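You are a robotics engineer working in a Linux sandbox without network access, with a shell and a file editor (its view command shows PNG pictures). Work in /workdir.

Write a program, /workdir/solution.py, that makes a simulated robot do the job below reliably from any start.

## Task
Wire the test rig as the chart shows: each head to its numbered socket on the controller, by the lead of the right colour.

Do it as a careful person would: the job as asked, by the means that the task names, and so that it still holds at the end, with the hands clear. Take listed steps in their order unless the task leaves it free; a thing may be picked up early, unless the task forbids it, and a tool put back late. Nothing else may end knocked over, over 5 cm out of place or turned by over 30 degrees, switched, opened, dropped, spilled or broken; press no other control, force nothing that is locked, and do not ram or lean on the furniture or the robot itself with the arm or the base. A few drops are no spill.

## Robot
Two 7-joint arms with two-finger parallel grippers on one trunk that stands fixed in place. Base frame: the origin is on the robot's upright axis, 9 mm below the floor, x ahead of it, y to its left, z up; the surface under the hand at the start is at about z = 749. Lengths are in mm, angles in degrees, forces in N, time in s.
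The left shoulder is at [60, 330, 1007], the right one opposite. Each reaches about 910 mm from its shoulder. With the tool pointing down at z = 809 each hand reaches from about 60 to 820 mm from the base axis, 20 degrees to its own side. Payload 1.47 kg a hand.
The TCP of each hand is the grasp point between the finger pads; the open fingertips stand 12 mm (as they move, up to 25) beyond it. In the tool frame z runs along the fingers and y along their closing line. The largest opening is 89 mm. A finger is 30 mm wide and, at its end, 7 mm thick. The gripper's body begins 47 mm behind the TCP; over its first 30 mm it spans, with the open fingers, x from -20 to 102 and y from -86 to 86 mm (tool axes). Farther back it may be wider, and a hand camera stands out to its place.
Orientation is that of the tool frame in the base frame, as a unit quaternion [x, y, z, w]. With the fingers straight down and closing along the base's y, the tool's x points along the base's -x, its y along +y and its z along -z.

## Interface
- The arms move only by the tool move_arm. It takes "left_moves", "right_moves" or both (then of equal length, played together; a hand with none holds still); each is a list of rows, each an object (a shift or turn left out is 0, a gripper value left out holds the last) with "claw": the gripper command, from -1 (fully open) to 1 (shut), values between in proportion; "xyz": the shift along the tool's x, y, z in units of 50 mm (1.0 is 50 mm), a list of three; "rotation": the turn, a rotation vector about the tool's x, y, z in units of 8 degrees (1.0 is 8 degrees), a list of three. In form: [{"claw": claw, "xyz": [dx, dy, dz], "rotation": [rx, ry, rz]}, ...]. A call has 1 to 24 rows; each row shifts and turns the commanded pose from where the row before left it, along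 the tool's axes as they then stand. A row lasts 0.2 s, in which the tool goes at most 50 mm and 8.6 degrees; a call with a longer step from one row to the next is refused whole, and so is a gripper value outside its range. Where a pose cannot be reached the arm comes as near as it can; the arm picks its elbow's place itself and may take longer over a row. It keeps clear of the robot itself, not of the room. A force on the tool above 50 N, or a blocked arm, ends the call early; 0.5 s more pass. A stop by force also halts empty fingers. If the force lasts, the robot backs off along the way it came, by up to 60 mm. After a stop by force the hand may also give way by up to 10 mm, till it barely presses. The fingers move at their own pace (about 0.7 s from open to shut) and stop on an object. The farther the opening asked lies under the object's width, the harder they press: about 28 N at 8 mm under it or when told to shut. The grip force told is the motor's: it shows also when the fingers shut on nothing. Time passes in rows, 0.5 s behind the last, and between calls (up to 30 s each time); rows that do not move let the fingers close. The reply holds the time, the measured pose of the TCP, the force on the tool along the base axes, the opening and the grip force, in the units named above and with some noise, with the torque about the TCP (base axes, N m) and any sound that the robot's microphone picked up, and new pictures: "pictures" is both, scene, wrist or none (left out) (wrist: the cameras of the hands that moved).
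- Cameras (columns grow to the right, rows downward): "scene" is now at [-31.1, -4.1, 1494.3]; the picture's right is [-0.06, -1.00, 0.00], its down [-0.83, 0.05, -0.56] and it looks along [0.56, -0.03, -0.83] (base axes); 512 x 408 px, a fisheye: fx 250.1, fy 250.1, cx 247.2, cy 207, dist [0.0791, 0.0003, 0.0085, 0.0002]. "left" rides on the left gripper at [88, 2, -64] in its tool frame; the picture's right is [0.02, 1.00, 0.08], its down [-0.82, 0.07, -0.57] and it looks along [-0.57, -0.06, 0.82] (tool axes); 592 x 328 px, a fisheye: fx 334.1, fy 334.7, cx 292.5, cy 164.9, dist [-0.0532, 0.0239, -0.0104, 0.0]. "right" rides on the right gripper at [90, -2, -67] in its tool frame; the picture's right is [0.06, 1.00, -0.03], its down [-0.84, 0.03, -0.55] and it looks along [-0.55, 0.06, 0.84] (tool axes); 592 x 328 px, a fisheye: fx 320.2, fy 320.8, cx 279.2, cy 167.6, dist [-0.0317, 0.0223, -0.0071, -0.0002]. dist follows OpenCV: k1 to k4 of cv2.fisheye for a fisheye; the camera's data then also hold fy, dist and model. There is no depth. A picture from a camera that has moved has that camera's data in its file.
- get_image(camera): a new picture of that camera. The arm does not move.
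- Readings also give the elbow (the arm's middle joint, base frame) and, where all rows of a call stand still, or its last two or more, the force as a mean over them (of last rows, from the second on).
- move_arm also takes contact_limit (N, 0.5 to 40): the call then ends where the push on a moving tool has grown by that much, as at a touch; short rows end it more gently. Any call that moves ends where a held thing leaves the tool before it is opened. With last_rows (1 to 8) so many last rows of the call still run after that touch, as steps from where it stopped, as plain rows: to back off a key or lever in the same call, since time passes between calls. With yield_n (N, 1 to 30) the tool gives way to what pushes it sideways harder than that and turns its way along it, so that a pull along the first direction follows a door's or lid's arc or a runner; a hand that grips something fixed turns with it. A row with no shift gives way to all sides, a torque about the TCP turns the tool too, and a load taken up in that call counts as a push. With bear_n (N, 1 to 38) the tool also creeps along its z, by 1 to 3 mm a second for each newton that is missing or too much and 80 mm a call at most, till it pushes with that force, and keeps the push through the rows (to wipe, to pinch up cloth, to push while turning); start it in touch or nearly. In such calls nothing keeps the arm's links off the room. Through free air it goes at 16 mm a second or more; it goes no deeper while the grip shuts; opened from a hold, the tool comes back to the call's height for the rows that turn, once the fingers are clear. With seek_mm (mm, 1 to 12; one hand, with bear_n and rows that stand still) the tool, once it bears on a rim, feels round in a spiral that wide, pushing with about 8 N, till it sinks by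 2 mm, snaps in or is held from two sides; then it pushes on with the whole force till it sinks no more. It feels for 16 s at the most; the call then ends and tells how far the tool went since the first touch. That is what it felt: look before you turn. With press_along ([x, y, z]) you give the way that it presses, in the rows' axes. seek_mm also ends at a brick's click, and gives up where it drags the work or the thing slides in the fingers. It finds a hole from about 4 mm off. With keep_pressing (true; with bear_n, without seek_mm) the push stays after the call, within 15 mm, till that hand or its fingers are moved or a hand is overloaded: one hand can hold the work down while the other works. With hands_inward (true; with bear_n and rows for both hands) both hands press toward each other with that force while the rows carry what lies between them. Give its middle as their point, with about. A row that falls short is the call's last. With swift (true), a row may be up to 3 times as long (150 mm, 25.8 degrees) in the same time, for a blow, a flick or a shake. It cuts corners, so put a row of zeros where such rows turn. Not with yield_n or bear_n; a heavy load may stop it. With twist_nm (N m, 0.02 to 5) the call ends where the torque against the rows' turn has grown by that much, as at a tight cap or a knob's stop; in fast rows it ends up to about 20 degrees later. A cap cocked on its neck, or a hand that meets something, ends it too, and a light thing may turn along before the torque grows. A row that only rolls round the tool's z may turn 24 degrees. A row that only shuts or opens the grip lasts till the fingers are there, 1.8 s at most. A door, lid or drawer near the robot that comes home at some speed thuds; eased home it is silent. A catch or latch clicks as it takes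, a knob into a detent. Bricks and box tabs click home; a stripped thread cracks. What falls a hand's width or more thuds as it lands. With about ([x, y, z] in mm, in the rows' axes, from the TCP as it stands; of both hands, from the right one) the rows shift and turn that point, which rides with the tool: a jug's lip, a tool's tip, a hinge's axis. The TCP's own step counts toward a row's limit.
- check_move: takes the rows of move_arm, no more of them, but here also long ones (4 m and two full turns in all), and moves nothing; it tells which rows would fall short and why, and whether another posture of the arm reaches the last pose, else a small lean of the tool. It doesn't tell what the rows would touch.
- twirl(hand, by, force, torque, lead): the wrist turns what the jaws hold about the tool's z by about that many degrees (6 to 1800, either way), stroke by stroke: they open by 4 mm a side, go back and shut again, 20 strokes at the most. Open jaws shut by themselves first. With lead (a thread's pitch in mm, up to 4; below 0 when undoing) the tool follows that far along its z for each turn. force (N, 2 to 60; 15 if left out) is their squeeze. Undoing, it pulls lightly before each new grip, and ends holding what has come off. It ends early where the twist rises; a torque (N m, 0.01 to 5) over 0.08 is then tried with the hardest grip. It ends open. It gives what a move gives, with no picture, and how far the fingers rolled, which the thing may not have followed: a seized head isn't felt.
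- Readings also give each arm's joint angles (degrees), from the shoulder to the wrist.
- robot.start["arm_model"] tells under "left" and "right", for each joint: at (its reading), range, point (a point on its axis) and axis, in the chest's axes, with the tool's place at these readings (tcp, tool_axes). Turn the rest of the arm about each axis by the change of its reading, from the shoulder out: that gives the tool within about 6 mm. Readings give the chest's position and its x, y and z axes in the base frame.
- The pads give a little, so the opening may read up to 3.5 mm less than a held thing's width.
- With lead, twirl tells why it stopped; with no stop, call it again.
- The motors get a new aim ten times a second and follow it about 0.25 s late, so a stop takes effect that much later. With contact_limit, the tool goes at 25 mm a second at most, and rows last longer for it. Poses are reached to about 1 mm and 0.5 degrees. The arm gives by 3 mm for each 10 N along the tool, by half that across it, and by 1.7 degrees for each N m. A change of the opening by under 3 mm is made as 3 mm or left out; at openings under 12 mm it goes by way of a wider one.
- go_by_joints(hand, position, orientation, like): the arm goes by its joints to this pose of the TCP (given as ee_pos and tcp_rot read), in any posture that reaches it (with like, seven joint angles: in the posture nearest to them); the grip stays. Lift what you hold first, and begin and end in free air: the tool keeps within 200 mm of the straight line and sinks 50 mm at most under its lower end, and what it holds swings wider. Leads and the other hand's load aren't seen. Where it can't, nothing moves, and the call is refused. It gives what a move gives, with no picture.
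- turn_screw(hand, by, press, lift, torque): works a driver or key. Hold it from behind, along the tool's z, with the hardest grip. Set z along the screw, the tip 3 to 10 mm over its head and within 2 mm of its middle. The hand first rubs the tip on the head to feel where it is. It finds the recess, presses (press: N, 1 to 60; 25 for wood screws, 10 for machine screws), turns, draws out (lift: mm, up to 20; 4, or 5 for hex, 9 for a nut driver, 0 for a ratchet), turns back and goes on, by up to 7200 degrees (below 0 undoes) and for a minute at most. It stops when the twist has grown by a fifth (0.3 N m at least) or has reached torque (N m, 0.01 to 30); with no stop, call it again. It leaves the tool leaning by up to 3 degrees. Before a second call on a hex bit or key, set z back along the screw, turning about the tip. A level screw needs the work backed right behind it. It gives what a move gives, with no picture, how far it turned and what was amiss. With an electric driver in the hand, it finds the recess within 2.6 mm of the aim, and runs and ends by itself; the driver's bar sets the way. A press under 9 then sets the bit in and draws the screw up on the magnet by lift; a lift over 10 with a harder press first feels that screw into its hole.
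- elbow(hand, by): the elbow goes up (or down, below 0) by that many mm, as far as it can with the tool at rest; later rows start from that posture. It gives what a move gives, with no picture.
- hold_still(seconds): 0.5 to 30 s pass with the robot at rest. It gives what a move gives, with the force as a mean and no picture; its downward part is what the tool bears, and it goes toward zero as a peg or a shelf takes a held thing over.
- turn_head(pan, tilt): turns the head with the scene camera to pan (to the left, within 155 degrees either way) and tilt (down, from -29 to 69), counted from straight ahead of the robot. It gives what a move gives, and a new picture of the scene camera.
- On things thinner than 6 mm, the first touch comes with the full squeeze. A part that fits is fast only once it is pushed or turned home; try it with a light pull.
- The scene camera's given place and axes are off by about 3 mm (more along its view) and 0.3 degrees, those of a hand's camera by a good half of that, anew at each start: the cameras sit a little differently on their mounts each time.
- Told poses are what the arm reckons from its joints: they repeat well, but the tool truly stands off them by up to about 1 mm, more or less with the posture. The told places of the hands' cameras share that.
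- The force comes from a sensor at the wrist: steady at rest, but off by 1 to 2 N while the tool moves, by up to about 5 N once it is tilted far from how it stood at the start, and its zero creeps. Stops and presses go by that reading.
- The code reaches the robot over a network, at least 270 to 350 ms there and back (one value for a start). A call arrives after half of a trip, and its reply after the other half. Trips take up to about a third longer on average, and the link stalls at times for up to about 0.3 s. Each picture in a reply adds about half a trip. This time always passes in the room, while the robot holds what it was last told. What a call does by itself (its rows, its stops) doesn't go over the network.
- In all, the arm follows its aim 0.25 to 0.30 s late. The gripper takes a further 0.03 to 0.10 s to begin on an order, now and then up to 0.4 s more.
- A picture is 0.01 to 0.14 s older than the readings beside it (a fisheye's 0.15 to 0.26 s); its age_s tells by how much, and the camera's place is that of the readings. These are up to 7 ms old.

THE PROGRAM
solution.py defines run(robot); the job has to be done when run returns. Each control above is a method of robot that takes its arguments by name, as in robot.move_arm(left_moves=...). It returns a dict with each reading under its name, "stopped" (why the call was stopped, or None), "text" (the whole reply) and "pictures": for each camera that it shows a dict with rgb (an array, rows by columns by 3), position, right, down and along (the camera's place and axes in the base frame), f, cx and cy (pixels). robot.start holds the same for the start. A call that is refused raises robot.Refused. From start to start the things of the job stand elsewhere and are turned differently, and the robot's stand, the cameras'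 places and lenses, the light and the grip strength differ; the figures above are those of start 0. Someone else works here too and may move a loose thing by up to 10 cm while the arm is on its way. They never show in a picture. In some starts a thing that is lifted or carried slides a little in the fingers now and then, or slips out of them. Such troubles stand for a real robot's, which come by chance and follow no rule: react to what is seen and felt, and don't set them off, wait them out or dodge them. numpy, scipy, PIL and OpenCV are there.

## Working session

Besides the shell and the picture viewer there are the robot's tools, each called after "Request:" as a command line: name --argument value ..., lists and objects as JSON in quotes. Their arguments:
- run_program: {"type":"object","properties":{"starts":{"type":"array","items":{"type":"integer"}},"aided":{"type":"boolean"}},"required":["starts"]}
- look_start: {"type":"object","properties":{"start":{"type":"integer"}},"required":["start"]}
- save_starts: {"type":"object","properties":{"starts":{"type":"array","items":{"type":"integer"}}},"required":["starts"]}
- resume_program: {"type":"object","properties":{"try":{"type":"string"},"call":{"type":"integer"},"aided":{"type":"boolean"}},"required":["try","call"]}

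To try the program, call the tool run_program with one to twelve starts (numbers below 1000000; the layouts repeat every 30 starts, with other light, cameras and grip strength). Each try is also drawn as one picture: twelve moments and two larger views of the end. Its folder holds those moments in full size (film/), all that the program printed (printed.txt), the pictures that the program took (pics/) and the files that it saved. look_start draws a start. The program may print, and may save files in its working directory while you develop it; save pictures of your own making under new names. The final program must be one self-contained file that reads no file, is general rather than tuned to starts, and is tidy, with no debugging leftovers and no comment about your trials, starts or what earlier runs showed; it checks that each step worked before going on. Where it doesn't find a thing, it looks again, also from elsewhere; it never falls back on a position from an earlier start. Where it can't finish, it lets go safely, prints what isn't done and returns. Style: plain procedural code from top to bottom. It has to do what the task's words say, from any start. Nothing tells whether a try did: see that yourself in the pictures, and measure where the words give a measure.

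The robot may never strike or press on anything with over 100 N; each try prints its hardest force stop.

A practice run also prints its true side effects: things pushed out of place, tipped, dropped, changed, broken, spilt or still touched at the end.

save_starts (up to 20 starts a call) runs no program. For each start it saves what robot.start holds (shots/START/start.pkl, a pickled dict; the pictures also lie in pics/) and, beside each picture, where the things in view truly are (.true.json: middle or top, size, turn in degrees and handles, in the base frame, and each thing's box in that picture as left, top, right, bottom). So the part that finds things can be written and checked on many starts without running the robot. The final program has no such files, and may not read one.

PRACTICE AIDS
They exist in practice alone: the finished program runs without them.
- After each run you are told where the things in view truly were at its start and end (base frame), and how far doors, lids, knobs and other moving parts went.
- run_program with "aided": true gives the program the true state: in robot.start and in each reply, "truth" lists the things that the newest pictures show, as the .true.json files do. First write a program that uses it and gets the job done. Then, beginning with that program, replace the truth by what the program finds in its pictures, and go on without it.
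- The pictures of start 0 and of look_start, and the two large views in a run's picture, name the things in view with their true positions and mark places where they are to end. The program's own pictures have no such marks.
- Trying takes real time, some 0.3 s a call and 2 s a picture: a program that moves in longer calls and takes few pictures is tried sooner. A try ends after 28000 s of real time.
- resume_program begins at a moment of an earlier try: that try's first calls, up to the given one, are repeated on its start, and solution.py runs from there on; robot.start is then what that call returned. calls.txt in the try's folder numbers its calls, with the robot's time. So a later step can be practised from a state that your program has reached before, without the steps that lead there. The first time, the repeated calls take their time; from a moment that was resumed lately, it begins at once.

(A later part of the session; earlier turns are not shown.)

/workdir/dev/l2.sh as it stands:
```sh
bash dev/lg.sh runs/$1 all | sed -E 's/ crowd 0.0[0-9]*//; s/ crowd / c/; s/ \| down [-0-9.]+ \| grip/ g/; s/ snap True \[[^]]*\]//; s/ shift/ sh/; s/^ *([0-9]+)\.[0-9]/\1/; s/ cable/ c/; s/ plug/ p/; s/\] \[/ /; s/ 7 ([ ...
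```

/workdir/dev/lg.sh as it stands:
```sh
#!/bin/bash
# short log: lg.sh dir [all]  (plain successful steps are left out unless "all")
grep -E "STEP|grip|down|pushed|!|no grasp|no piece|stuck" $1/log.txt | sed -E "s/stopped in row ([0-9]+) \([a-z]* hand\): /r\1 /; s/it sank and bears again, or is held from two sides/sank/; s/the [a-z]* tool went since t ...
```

View /workdir/tmp/a.png

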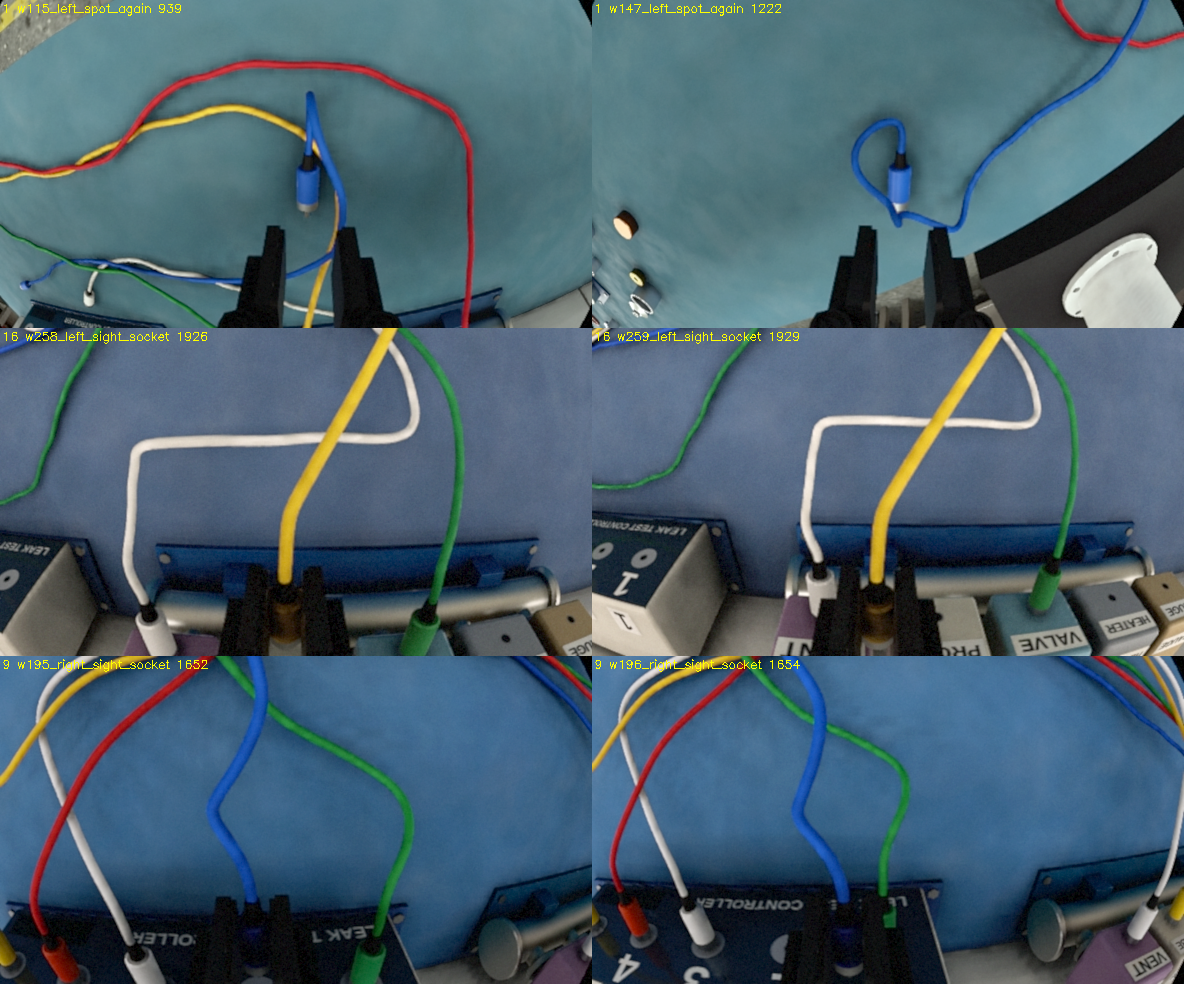

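```bash
cd /workdir && cat > dev/tshift.py <<'EOF'
import re,glob,sys,collections
R=collections.defaultdict(collections.Counter)
for pat in sys.argv[1:]:
  for run in sorted(glob.glob('/workdir/runs/'+pat)):
    S=[]
    for s in open(run+'/log.txt').read().split('STEP ')[1:]:
        m=re.match(r"\('(\w+)', '(\w+)'\) (\w+) (\w+) \[([^\]]*)\] \[([^\]]*)\] (\d+)",s)
        S.append((m[1][0]+m[2],m[3],m[4],int(m[7]),'snap' in s and 'home' in s,'grip' in s or 'sweep' in m[4]))
    done=set()
    for i,s in enumerate(S):
        if s[4]: done.add(s[0])
        if s[2]!='seat' and s[0] not in done and s[5]:
            n=next((t for t in S[i+1:] if t[0]==s[0]),None)
            key=s[1]+' '+s[2][:5]+(' L<%d'%next(b for b in(65,100,160,260,999) if s[3]<b) if s[1]=='cable' and s[2]!='sweep' else s[2][5:])
            if n: R[key]['seated' if n[4] else n[1]+n[2][:6]]+=1
for k in sorted(R): print(k,dict(R[k]))
EOF
python3 dev/tshift.py '018_start[0-46-9]*'; echo; python3 dev/tshift.py '019_*'
```

```text
cable shift L<100 {'seated': 8, 'cableshift': 3}
cable shift L<160 {'seated': 6, 'cableshift': 3}
cable shift L<260 {'plugshiftR': 2, 'seated': 2, 'cableshift': 1}
cable shift L<65 {'seated': 9, 'plugseat': 2, 'cableshift': 1}
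cable shift L<999 {'seated': 1, 'cableshift': 18, 'plugshift': 3, 'plugshiftR': 1}
cable sweep {'cableshift': 2}
plug shift {'seated': 24, 'cableshift': 2}
plug shiftR {'seated': 3, 'plugshiftR': 1}

cable shift L<100 {'cableshift': 5, 'plugshiftR': 2, 'seated': 6, 'plugshift': 2}
cable shift L<160 {'seated': 7, 'plugseat': 2, 'cableshift': 3, 'plugshift': 2}
cable shift L<260 {'plugseat': 1, 'plugshiftR': 2, 'cableshift': 1, 'seated': 2, 'plugshift': 1}
cable shift L<65 {'plugshiftR': 2, 'cableshift': 4, 'seated': 8, 'plugshift': 1, 'plugseat': 1}
cable shift L<999 {'plugshiftR': 2, 'seated': 1, 'cableshift': 1, 'plugshift': 1}
cable sweep {'plugshift': 1, 'seated': 2, 'cableshift': 1}
plug shift {'cableshift': 4, 'seated': 21}
plug shiftR {'plugseat': 2, 'seated': 3, 'cableshift': 2}
```

```bash
cd /workdir && for s in 12 9 4; do echo "== $s"; bash dev/l2.sh 019_start$s | sed -E 's/ g [0-9]+\.[0-9]//; s/^[0-9]+ //' | tr '\n' ';'; done; grep -h "withdraw\|let_go\|unwound" runs/019_*/log.txt | cut -c1-90
```

```text
== 12
;lgreen p sh [-110 357 h89];lyellow c sh [-53 63 15 44 12] 154 | no grasp;lblue c sh [-133 155 3 105 2] 54;lyellow c sh [-104 10 8 41 -0] 219;lyellow p shR [-136 124 h325];lblue c sh [-215 349 3 79 1] 60 c0.26;lgreen p seat [-217 288 h78] c0.1 ok 20;lwhite p seat [-249 218 h116] ok 14;lred p seat [-269 305 h59] c0.31;lred p seat [-217 294 h113] c0.11 ok 26;lyellow p seat [-229 418 h35] c0.35 | down 9.8 | ! [r2 the held thing lthe tool] | grip 0.0;lyellow c sh [-261 387 4 51 6] 45;lyellow c sh [-140 242 45 2 1] 133;lblue p seat [-206 422 h65] ok 20;lyellow p seat [-222 148 h49] c0.38 ok 20;rgreen p sh [-53 -276 h301];ryellow p seat [-126 -171 h281] ok 14;rwhite p seat [-207 -383 h257] ok 20;rred p seat [-247 -235 h307] ok 20;rgreen p seat [-234 -331 h242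] ok 14;rblue p seat [-221 -174 h259] c1.22 ok 20;== 9
;lgreen p sh [-81 193 h70];lwhite p seat [-139 293 h99] ok 20;lblue p seat [-106 299 h83] ok 20;lred p seat [-245 350 h45] ok 20;lyellow p seat [-182 388 h112] ok 20;lgreen p seat [-220 182 h80] ok 20;rblue p sh [-160 -277 h263];rgreen c sh [-120 -113 2 -78 -0] 278;rgreen p sh [-111 -248 h12];ryellow p sh [-87 -222 h282];rwhite c sweep [-35 -285 3 -82 0] 47 | down 0.0;rwhite p seat [-110 -338 h253] c0.33 ok 20;rred p seat [-267 -227 h240] ok 14;rblue c sh [-156 -191 11 167 -27] 62 c0.25;rblue p shR [-214 -173 h157] c0.11;rblue c sh [-194 -120 45 -71 14] 85 | ! shift_lead [r4 F];rblue c sh [-119 -179 46 -64 -26] 78;ryellow p seat [-119 -405 h278] ok 14;rgreen p seat [-219 -317 h264] ok 20;rblue p seat [-190 -213 h224] ok 20;== 4
;lwhite p sh [-160 293 h84];lgreen c sh [-70 185 3 44 0] 166;lgreen p sh [-72 311 h37];lblue p seat [-134 238 h111] ok 20;lred p seat [-291 254 h89] ok 26;lyellow p seat [-210 264 h74] c0.19 ok 26;lwhite p seat [-241 320 h87] ok 14;lgreen p seat [-185 409 h81] ok 14;rblue p sh [-73 -268 h259];rblue c sh [-251 -134 5 -70 -2] 94;rgreen c sh [-72 -101 5 -68 1] 98;rwhite c sh [-182 -199 3 -95 -0] 106;rwhite p seat [-226 -427 h305] ok 20;rred p seat [-245 -317 h259] ok 20;rgreen p seat [-188 -306 h236] c0.19 ok 20;ryellow p seat [-202 -342 h279] ok 20;rblue c sh [-236 -51 46 -23 17] 68;rblue p seat [-198 -170 h214] ok 26; 166.3   ! unwound [-3.5, -35.9, -18.9, 127.0, -11.1, 87.4, -132.9] None
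   6.3   ! unwound [39.8, -51.1, -49.8, 123.4, -32.3, 103.2, -154.3] None
```

View /workdir/runs/019_start3/film.png

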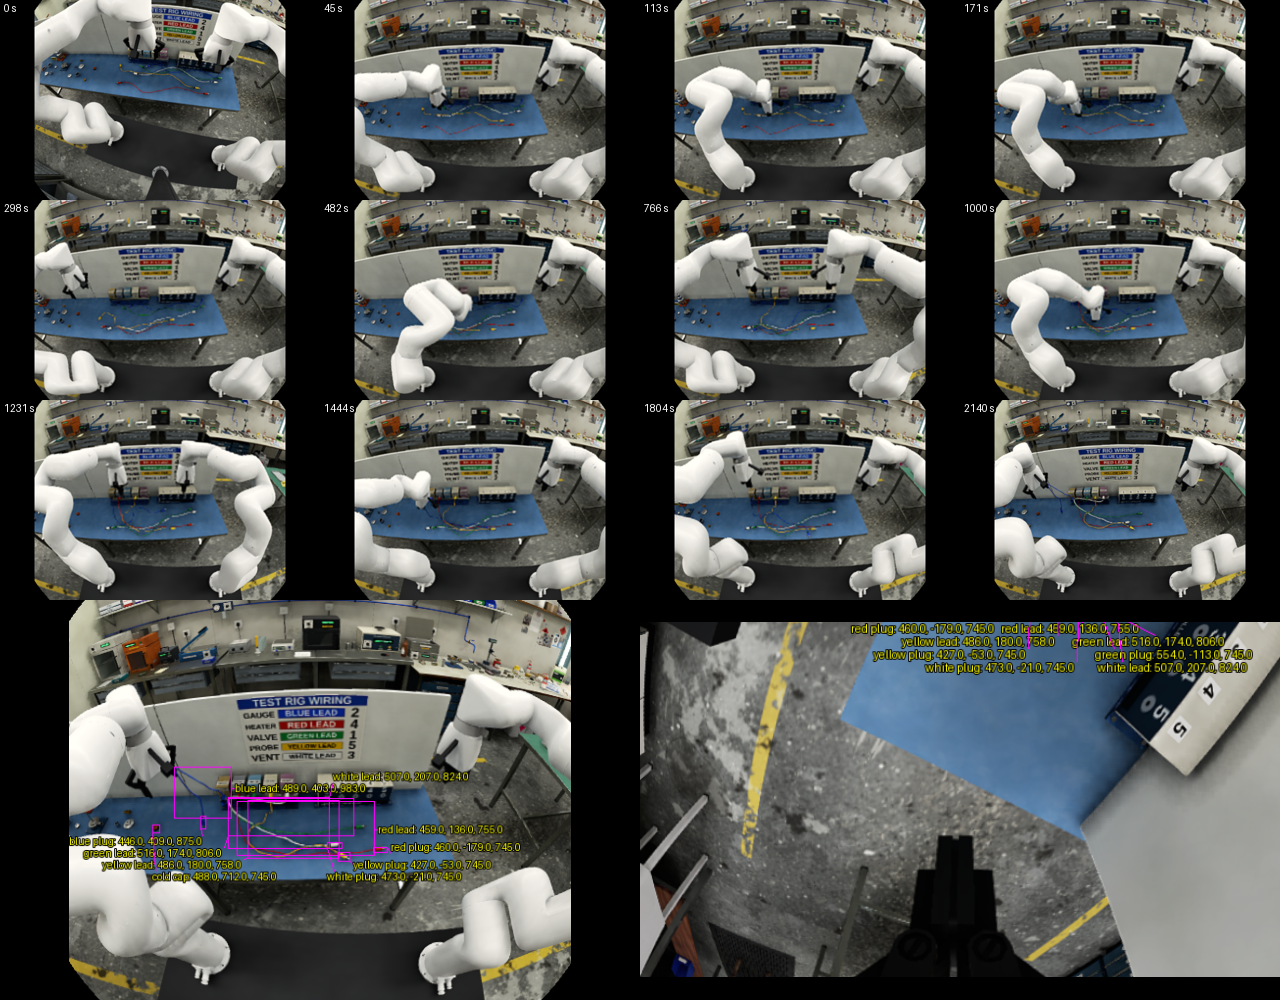

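```bash
cd /workdir && grep plugs runs/019_start18/log.txt | head -12 | python3 -c "
import sys,re
for l in sys.stdin: print(l.split()[0],re.findall(r\"'[lr]w': \[[^]]*\]\",l))
"; python3 dev/tcloud.py 019_start18:2 019_start18:8 019_start18:10 019_start18:13 | tail -1; tail -n 8 dev/tcloud.py
```

```text
46.8 ["'lw': [-162, 360, 92]"]
134.7 ["'lw': [-177, 256, 91]", "'rw': [-142, -126, 166]"]
213.9 ["'lw': [-178, 256, 91]", "'rw': [-142, -126, 165]"]
289.4 ["'lw': [-177, 257, 91]", "'rw': [-168, -16, 143]"]
341.2 ["'lw': [-177, 256, 91]", "'rw': [-168, -17, 143]"]
429.0 ["'lw': [-176, 257, 92]", "'rw': [-168, -9, 145]"]
514.2 ["'lw': [-177, 257, 92]", "'rw': [-168, -10, 147]"]
614.2 ["'rw': [-177, -69, 117]"]
655.8 ["'rw': [-178, -69, 117]"]
710.7 ["'rw': [-178, -68, 118]"]
804.2 ["'rw': [-179, -132, -95]"]
901.8 ["'lw': [-180, -129, -77]", "'rw': [-83, -156, -168]"]
019_start18:13 2.4 [977, 873, 771, 884, 628]
    return im
if __name__=='__main__':
    ims=[]
    for a in sys.argv[1:]:
        run,k=a.split(':');job,pics=getsurvey(run,int(k));t=time.time()
        cl={c:cable_points(job,pics,c) for c in COLOURS};print(a,round(time.time()-t,1),[len(v) for v in cl.values()])
        ims.append(plot(job,cl))
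    tile(ims,2)
```

View /workdir/tmp/a.png

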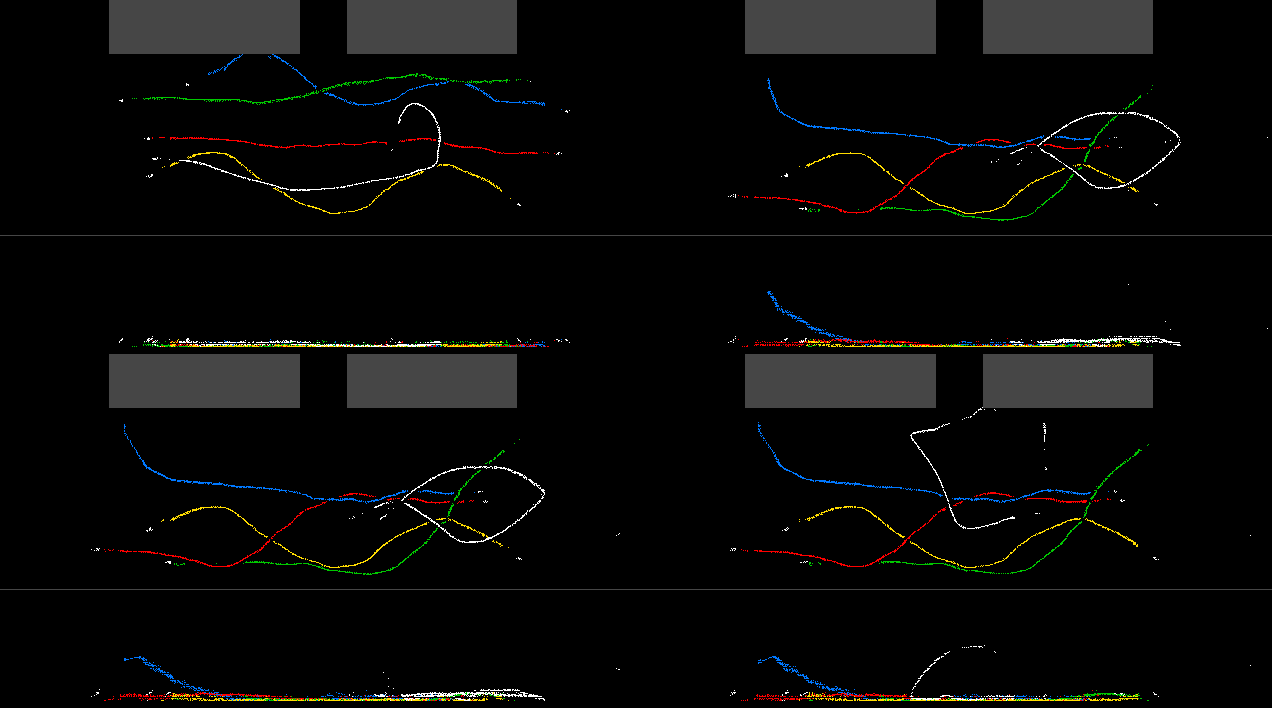

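```bash
cd /workdir && wc -l src/*.py dev/hooks.py && cat src/p1_geometry.py src/p2_motion.py src/p3_station.py
```

```text
  127 src/p1_geometry.py
   80 src/p2_motion.py
  221 src/p3_station.py
   60 src/p4_chart.py
   62 src/p5_room.py
  204 src/p6_leads.py
  380 src/p7_handling.py
  136 src/p8_main.py
   37 dev/hooks.py
 1307 total
"""Wire the test rig as its chart shows.

The program finds the controller and the heads, reads the chart, and then takes one plug after
the other from the bench and pushes it home: the left hand serves the heads, the right hand the
controller. Lengths are in mm, angles in degrees, forces in N.
"""
from collections import defaultdict
from contextlib import suppress

import cv2
import numpy as np
from scipy import ndimage
from scipy.optimize import least_squares, linear_sum_assignment, minimize
from scipy.sparse.csgraph import dijkstra
from scipy.spatial import KDTree, distance_matrix
from scipy.spatial.transform import Rotation

HANDS = ("left", "right")
SIDE = {"left": 1.0, "right": -1.0}
COLOURS = ("blue", "red", "green", "yellow", "white")
UP = np.array([0.0, 0.0, 1.0])
USUAL_POSTURE = [20.0, -40.0, -30.0, 130.0, -20.0, 85.0, -160.0]

# The head's pan and tilt, and a hand's way back, way across, height and lean, for looking at the units.
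HEAD_VIEWS = ((3, 45), (-10, 38), (15, 52))
UNIT_VIEWS = ((85, 0, 142, 25), (55, 75, 117, 25), (55, -75, 117, 25), (15, 0, 145, 12), (105, 0, 95, 25),
              (110, 90, 160, 25), (110, -90, 160, 25), (65, 20, 125, 25))

# Rough sizes of the unit that each hand serves: socket height over the bench, socket pitch, top
# over the sockets and half its width. "text" is the rise, width and height of what names a socket,
# "column" is where that text stands on the chart and how much larger it is there.
NOMINAL_BENCH = 742.0
UNITS = {
    "left": {"name": "its head", "height": 94.5, "pitch": 60.0, "top": 37.0, "half": 158.0, "text": (24.5, 42.0, 11.0),
             "column": (-146.0, 2.7)},
    "right": {"name": "the controller", "height": 61.5, "pitch": 53.5, "top": 47.0, "half": 141.0, "text": (28.5, 18.0, 24.0),
              "column": (171.0, 1.5)},
}

# The wall's and the bench's front edge's depth behind the units' faces, and the leads' room to each side.
WALL, FRONT, ROOM = 88.0, -305.0, 515.0

# A lead: its length, its radii, and the way from a plug's middle to its collar's face and its pin's tip.
LEAD_LENGTH, COLLAR, PIN = 660.0, 13.0, 22.0
RADIUS = {"plug": 6.8, "cable": 2.5}

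# A hand: its fingertips beyond the TCP, the opening with which it comes down, how far behind a
# plug's middle it grips, and the height over the bench at which it clears the units.
FINGERTIP, GRIP_GAP, GRIP_BACK, CLEAR_HEIGHT = 26.0, 20.0, 8.0, 175.0

# The pull at which a carry is given up, and the most things that are taken in one job.
STRAIN, MOST_STEPS = 7.0, 45


# ---------------------------------------------------------------- geometry and cameras

def direction(heading):
    return np.array([np.cos(np.radians(heading)), np.sin(np.radians(heading)), 0.0])


def wrap(angle):
    return (angle + 180.0) % 360.0 - 180.0


def tool_axes(heading, lean=0.0, roll=0.0):
    """Fingers down, camera behind. Lean tips the fingers ahead, roll tips them to the left."""
    return Rotation.from_euler("ZXY", [heading, roll, 180.0 - lean], degrees=True).as_matrix()


def camera_axes(pic):
    return np.array([pic["right"], pic["down"], pic["along"]], float)


def lens_stretch(pic, angle):
    k, s = pic["dist"], np.minimum(angle, 1.3) ** 2
    return 1 + s * (k[0] + s * (k[1] + s * (k[2] + s * k[3])))


def project(pic, points):
    q = (np.asarray(points, float) - pic["position"]) @ camera_axes(pic).T
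    r = np.hypot(q[..., 0], q[..., 1]) + 1e-9
    angle = np.arctan2(r, q[..., 2])
    scale = angle * lens_stretch(pic, angle) / r
    return q[..., :2] * scale[..., None] * [pic["f"], pic["fy"]] + [pic["cx"], pic["cy"]]


def in_frame(pic, pixels, border=2):
    rows, columns = pic["rgb"].shape[:2]
    return np.all((pixels >= border) & (pixels <= [columns - 1 - border, rows - 1 - border]), axis=-1)


def resample(image, pixels):
    pixels = pixels.astype(np.float32)
    return cv2.remap(image.astype(np.float32), pixels[..., 0], pixels[..., 1], cv2.INTER_LINEAR,
                     borderMode=cv2.BORDER_REPLICATE)


def colours_at(pic, points):
    return resample(pic["rgb"], project(pic, points))


def plane_grid(centre, right, down, width, height, step):
    """Points of a rectangle, as rows by columns by 3, with the centre on the middle point."""
    across = np.arange(-int(width / 2 / step), int(width / 2 / step) + 1) * step
    along = np.arange(-int(height / 2 / step), int(height / 2 / step) + 1) * step
    return centre + across[None, :, None] * right + along[:, None, None] * down


def face_grid(centre, heading, width, height, step):
    return plane_grid(centre, direction(heading - 90), -UP, width, height, step)


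def top_grid(centre, heading, width, depth, step):
    return plane_grid(centre, direction(heading - 90), -direction(heading), width, depth, step)


def peak(image):
    return np.unravel_index(np.argmax(image), image.shape)


def correlate(image, template):
    """Normalised correlation of an odd-sized template, at the image's own size."""
    rows, columns = template.shape[0] // 2, template.shape[1] // 2
    padded = np.pad(image.astype(np.float32), ((rows, rows), (columns, columns)), mode="edge")
    return cv2.matchTemplate(padded, template.astype(np.float32), cv2.TM_CCOEFF_NORMED)


# ---------------------------------------------------------------- moving the arms

def pose(job, hand):
    reading = job["now"]
    return np.array(reading[hand + "_ee_pos"], float), Rotation.from_quat(reading[hand + "_tcp_rot"]).as_matrix()


def claw(opening):
    return float(np.clip(1 - opening / 44.4, -1, 1))


def tool_angles(hand, axes):
    """Heading, lean and roll. The heading is counted the way round that this hand's wrist can turn."""
    heading, roll, tip = Rotation.from_matrix(axes).as_euler("ZXY", degrees=True)
    return np.array([wrap(heading - 125 * SIDE[hand]) + 125 * SIDE[hand], wrap(180 - tip), roll])


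def path_rows(job, hand, path, stride, swing=7.5):
    rows = []
    place, axes = pose(job, hand)
    for goal, goal_axes in path:
        angles = tool_angles(hand, axes)
        turn = tool_angles(hand, goal_axes) - angles
        size = np.hypot(abs(turn[0]) + abs(turn[1]), turn[2])
        count = int(max(1, np.ceil(np.linalg.norm(goal - place) / stride), np.ceil(size / swing)))
        for i in range(count):
            following = tool_axes(*(angles + turn * (i + 1) / count))
            rows.append({"xyz": (axes.T @ (goal - place) / count / 50).tolist(),
                         "rotation": (Rotation.from_matrix(axes.T @ following).as_rotvec(degrees=True) / 8).tolist()})
            axes = following
        place = goal
    return rows


def play(job, rows, **options):
    """Run the hands' rows, in as many calls as they take. False if something stopped them."""
    length = max(len(hand_rows) for hand_rows in rows.values())
    rows = {hand: hand_rows + [{}] * (length - len(hand_rows)) for hand, hand_rows in rows.items()}
    for first in range(0, length, 24):
        arguments = {hand + "_moves": hand_rows[first:first + 24] for hand, hand_rows in rows.items()}
        arguments.update(options)
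        if first + 24 < length:
            arguments.pop("pictures", None)
        job["now"] = job["robot"].move_arm(**arguments)
        if job["now"]["stopped"]:
            return False
    return True


def move(job, paths, stride=45.0, opening=None, settle=False, **options):
    """Take each hand through its list of poses. False if something stopped the move."""
    rows = {hand: path_rows(job, hand, path, stride) for hand, path in paths.items()}
    for hand_rows in rows.values():
        if settle or "pictures" in options:
            hand_rows += [{}, {}]
        if opening is not None:
            hand_rows[0]["claw"] = claw(opening)
    return play(job, rows, **options)


def set_fingers(job, hand, opening):
    play(job, {hand: [{"claw": claw(opening)}, {}]})
    return job["now"][hand + "_opening"]


def in_reach(job, hand, path):
    rows = path_rows(job, hand, path, 120.0, 40.0)
    return "every row is in reach" in job["robot"].check_move(**{hand + "_moves": rows})["text"]


def wrist_picture(job, hand):
    """The hand's newest picture, with the camera's place corrected and the tool's state added."""
    pictures = job["now"].get("pictures") or {}
    if hand not in pictures:
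        pictures = job["robot"].get_image(camera=hand)["pictures"]
    pic = dict(pictures[hand], tool=pose(job, hand), opening=job["now"][hand + "_opening"])
    pic["position"] = pic["position"] + pic["tool"][1] @ job["camera shift"][hand]
    return pic


# ---------------------------------------------------------------- the units and their sockets

def spot_units(pic):
    """Rough socket rows from the scene picture, or None.

    The controller shows as a pale top over a dark front, the heads as a motley strip to its left.
    """
    step, level = 4.0, NOMINAL_BENCH + UNITS["right"]["height"] + UNITS["right"]["top"]
    template = np.zeros((37, 83), np.float32)
    template[:18, 7:-7], template[19:, 7:-7] = 1.0, -1.0
    template[:18, :7] = template[:18, -7:] = -1.0
    template[19:, :7] = template[19:, -7:] = 2.5
    template = (template - template.mean()) / np.abs(template).sum()
    best = None
    for heading in np.arange(-14.0, 14.1, 1.0):
        grid = top_grid(np.array([630.0, 50.0, level]), heading, 1300, 560, step)
        light = np.log(colours_at(pic, grid).mean(axis=2) + 6)
        block = cv2.filter2D(light, -1, template)
        edge = np.zeros_like(light)
        edge[2:-2] = light[:-4] - light[4:]
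        score = block * np.maximum(ndimage.percentile_filter(edge, 15, size=(1, 63)), 0)
        score[:20], score[-20:], score[:, :110], score[:, -42:] = 0, 0, 0, 0
        if best is None or score.max() > best[0]:
            best = (score.max(), heading, grid, peak(score))
    score, heading, grid, (row, column) = best
    if score < 0.25:
        return None
    tops = np.log(colours_at(pic, grid[row - 20:row - 6, :column - 52]).mean(axis=0) + 6)
    changes = np.minimum(np.linalg.norm(np.gradient(tops, axis=0), axis=1), 0.12)
    changes[tops.mean(axis=1) < np.median(tops) - 0.9] = -0.12
    columns = {"right": column, "left": int(np.argmax(ndimage.uniform_filter1d(changes, 77, mode="constant")))}
    return {hand: {"centre": np.append(grid[row, columns[hand], :2], NOMINAL_BENCH + UNITS[hand]["height"]),
                   "heading": heading, "pitch": UNITS[hand]["pitch"]} for hand in HANDS}


def socket_place(row, index):
    return row["centre"] + np.multiply.outer((np.asarray(index) - 2) * row["pitch"], direction(row["heading"] - 90))


def hole_match(pic, grid, step, surround=7):
    """How well each point of a grid on a unit's face looks like a dark hole in a plain surround."""
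    offsets = np.arange(-int(surround / step), int(surround / step) + 1) * step
    template = np.clip((np.hypot(*np.meshgrid(offsets, offsets)) - 2.6) / 2.0, -0.5, 0.5)
    light = colours_at(pic, grid).mean(axis=2)
    around = ndimage.uniform_filter(light, len(offsets))
    deep = ndimage.gaussian_filter(light, 1 / step) < 0.72 * around - 2
    return correlate(light, template) * (deep & in_frame(pic, project(pic, grid), 8))


def find_hole(pic, place, heading, reach, surround=7):
    """The middle of the hole that shows within reach of a place on a face, or None."""
    step = 0.25
    grid = face_grid(place, heading, 2 * reach + 14, 2 * reach + 14, step)
    match = hole_match(pic, grid, step, surround) * (np.linalg.norm(grid - place, axis=2) <= reach)
    return grid[peak(match)] if match.max() > 0.8 else None


def find_holes(pic, row):
    """The pixels of the sockets of a roughly known row, by index; empty unless all five show."""
    grid = face_grid(row["centre"], row["heading"], 480, 100, 0.5)
    match = ndimage.maximum_filter(np.maximum(hole_match(pic, grid, 0.5) - 0.6, 0), 13)[::2, ::2]
    grid = grid[::2, ::2]
    best = (0.0, None)
    for pitch in row["pitch"] * np.arange(0.82, 1.25, 0.015):
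        for slope in np.arange(-0.06, 0.061, 0.02):
            shifts = np.rint(np.outer(np.arange(-2, 3) * pitch, [slope, 1.0])).astype(int)
            total = sum(np.roll(match, -shift, axis=(0, 1)) for shift in shifts)
            if total.max() > best[0]:
                best = (total.max(), shifts + peak(ndimage.uniform_filter(total, 3)))
    if best[1] is None:
        return []
    cells = np.clip(best[1], 0, np.array(match.shape) - 1)
    holes = [find_hole(pic, grid[tuple(cell)], row["heading"], 8) for cell in cells]
    if any(hole is None for hole in holes):
        return []
    return [(pic, index, project(pic, hole)) for index, hole in enumerate(holes)]


def fit_row(sightings, row):
    """The level, evenly spaced row that explains the sightings, and its error in pixels."""
    def unpack(x):
        return {"centre": x[:3], "heading": x[3], "pitch": x[4]}

    def misses(x):
        return np.concatenate([project(pic, socket_place(unpack(x), index)) - pixel
                               for pic, index, pixel in sightings])

    fit = least_squares(misses, [*row["centre"], row["heading"], row["pitch"]], loss="soft_l1")
    return unpack(fit.x), float(np.sqrt(np.mean(fit.fun ** 2)))


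def camera_shift(pics):
    """How far a hand's camera sits from its told place, from the outline of the open fingers."""
    edges = []
    for pic in pics:
        inner = pic["opening"] / 2 + 0.8
        outline = np.array([[-15.8, inner, -18.0], [-15.8, inner, 11.4], [14.0, inner, 11.4],
                            [14.0, inner + 7.2, 11.4], [14.0, inner + 7.2, -5.0]])
        spots = np.concatenate([np.linspace(a, b, 14)[2:-2] for a, b in zip(outline, outline[1:])])
        ahead = spots + 0.01 * np.repeat(np.diff(outline, axis=0), 10, axis=0)
        light = ndimage.gaussian_filter(pic["rgb"].mean(axis=2), 0.8)
        place, axes = pic["tool"]
        for side in (1, -1):
            points = place + spots * [1, side, 1] @ axes.T
            tangent = project(pic, place + ahead * [1, side, 1] @ axes.T) - project(pic, points)
            outward = tangent[:, ::-1] * [side, -side] / np.linalg.norm(tangent, axis=1, keepdims=True)
            edges.append((pic, light, points, outward))

    def contrast(shifts, gap):
        total = 0.0
        for pic, light, points, outward in edges:
            pixels = project(pic, points - (shifts @ pic["tool"][1].T)[:, None])
            a, b, c, d = (resample(light, pixels + k * outward) for k in (gap, -gap, 4, -4))
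            total = total + ((a - b) / (c + d + 20)).mean(axis=1)
        return total

    shift = np.zeros(3)
    for reach, count, gap in ((7.0, 15, 2.0), (1.5, 11, 1.2), (0.4, 9, 1.2)):
        trials = shift + np.stack(np.meshgrid(*[np.linspace(-reach, reach, count)] * 3), axis=-1).reshape(-1, 3)
        shift = trials[np.argmax(contrast(trials, gap))]
    return shift


def aside(hand):
    """A pose that is out of the scene camera's way."""
    place, heading = {"left": ([300.0, 520.0, 1050.0], 25), "right": ([310.0, -370.0, 1050.0], -5)}[hand]
    return np.array(place), tool_axes(heading, -10)


def stand_aside(job, **options):
    move(job, {hand: [aside(hand)] for hand in HANDS}, **options)


def wrist_flipped(job, hand):
    _, _, _, _, twist, bend, _ = job["now"][hand + "_joint angles"]
    return abs(twist) > 100 or bend < 0


def unwind(job, hand, place, axes):
    """If the wrist is flipped or can't turn to the outside, go by the joints to a pose in the usual posture."""
    if wrist_flipped(job, hand) or job["now"][hand + "_joint angles"][6] > 0:
        with suppress(job["robot"].Refused):
            job["now"] = job["robot"].go_by_joints(hand=hand, position=place.tolist(), like=USUAL_POSTURE,
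                                                   orientation=Rotation.from_matrix(axes).as_quat().tolist())
        note("  ! unwound", job["now"][hand + "_joint angles"], job["now"]["stopped"])


def prepare(job):
    """Open both hands, take them out of the scene camera's way and set their cameras right."""
    pics = {hand: [wrist_picture(job, hand)] for hand in HANDS}
    for hand in HANDS:
        if job["now"][hand + "_joint angles"][6] > 0:
            unwind(job, hand, *aside(hand))
    stand_aside(job, opening=89, pictures="wrist")
    for hand in HANDS:
        pics[hand].append(wrist_picture(job, hand))
        job["camera shift"][hand] = camera_shift([pic for pic in pics[hand] if pic["opening"] > 85])


def unit_view(row, hand, back, across, height, lean):
    """A pose from which the hand's camera sees the sockets below its shut fingers."""
    place = row["centre"] - back * direction(row["heading"]) + across * direction(row["heading"] + 90)
    return place + height * UP, tool_axes(row["heading"] + 5 * SIDE[hand], lean)


def unit_size(rows, hand, name):
    return UNITS[hand][name] * rows[hand]["pitch"] / UNITS[hand]["pitch"]


def scene_picture(job, pan, tilt):
    job["now"] = job["robot"].turn_head(pan=pan, tilt=tilt)
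    job["scene"] = job["now"]["pictures"]["scene"]


def survey_units(job):
    """Measure both socket rows. Gives each hand's pictures of its unit, or None."""
    for pan, tilt in HEAD_VIEWS:
        scene_picture(job, pan, tilt)
        rows = spot_units(job["scene"])
        if rows is None:
            continue
        sightings = {hand: [] for hand in HANDS}
        errors = dict.fromkeys(HANDS, np.inf)
        for view in UNIT_VIEWS:
            move(job, {hand: [unit_view(rows[hand], hand, *view)] for hand in HANDS}, opening=0, settle=True)
            for hand in HANDS:
                sightings[hand] += find_holes(wrist_picture(job, hand), rows[hand])
                if len(sightings[hand]) >= 10:
                    row, errors[hand] = fit_row(sightings[hand], rows[hand])
                    rows[hand] = row if errors[hand] < 1.2 else rows[hand]
            if all(len(sightings[hand]) >= 25 and errors[hand] < 1.2 for hand in HANDS):
                job["rows"], job["heading"] = rows, (rows["left"]["heading"] + rows["right"]["heading"]) / 2
                job["origin"] = np.mean([rows[hand]["centre"] - unit_size(rows, hand, "height") * UP for hand in HANDS], axis=0)
                return {hand: [pic for pic, index, _ in sightings[hand] if index == 0] for hand in HANDS}
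        stand_aside(job)
    return None


def station_axes(job):
    return np.array([direction(job["heading"]), direction(job["heading"] + 90), UP])


def station_point(job, depth, across, height):
    """A place by its depth behind the units' faces, its way left of their middle and its height."""
    return job["origin"] + np.array([depth, across, height]) @ station_axes(job)


def on_station(job, points):
    return (points - job["origin"]) @ station_axes(job).T


def turned_out(job, hand, turn, lean=0.0, roll=0.0):
    """Tool axes that face the units, and are then turned and rolled to the hand's own side."""
    return tool_axes(job["heading"] + turn * SIDE[hand], lean, roll * SIDE[hand])


def turn_of(job, hand, heading):
    """How far a heading is turned from facing the units to the hand's own side, from -90 to 270."""
    return wrap((heading - job["heading"]) * SIDE[hand] - 90) + 90
```

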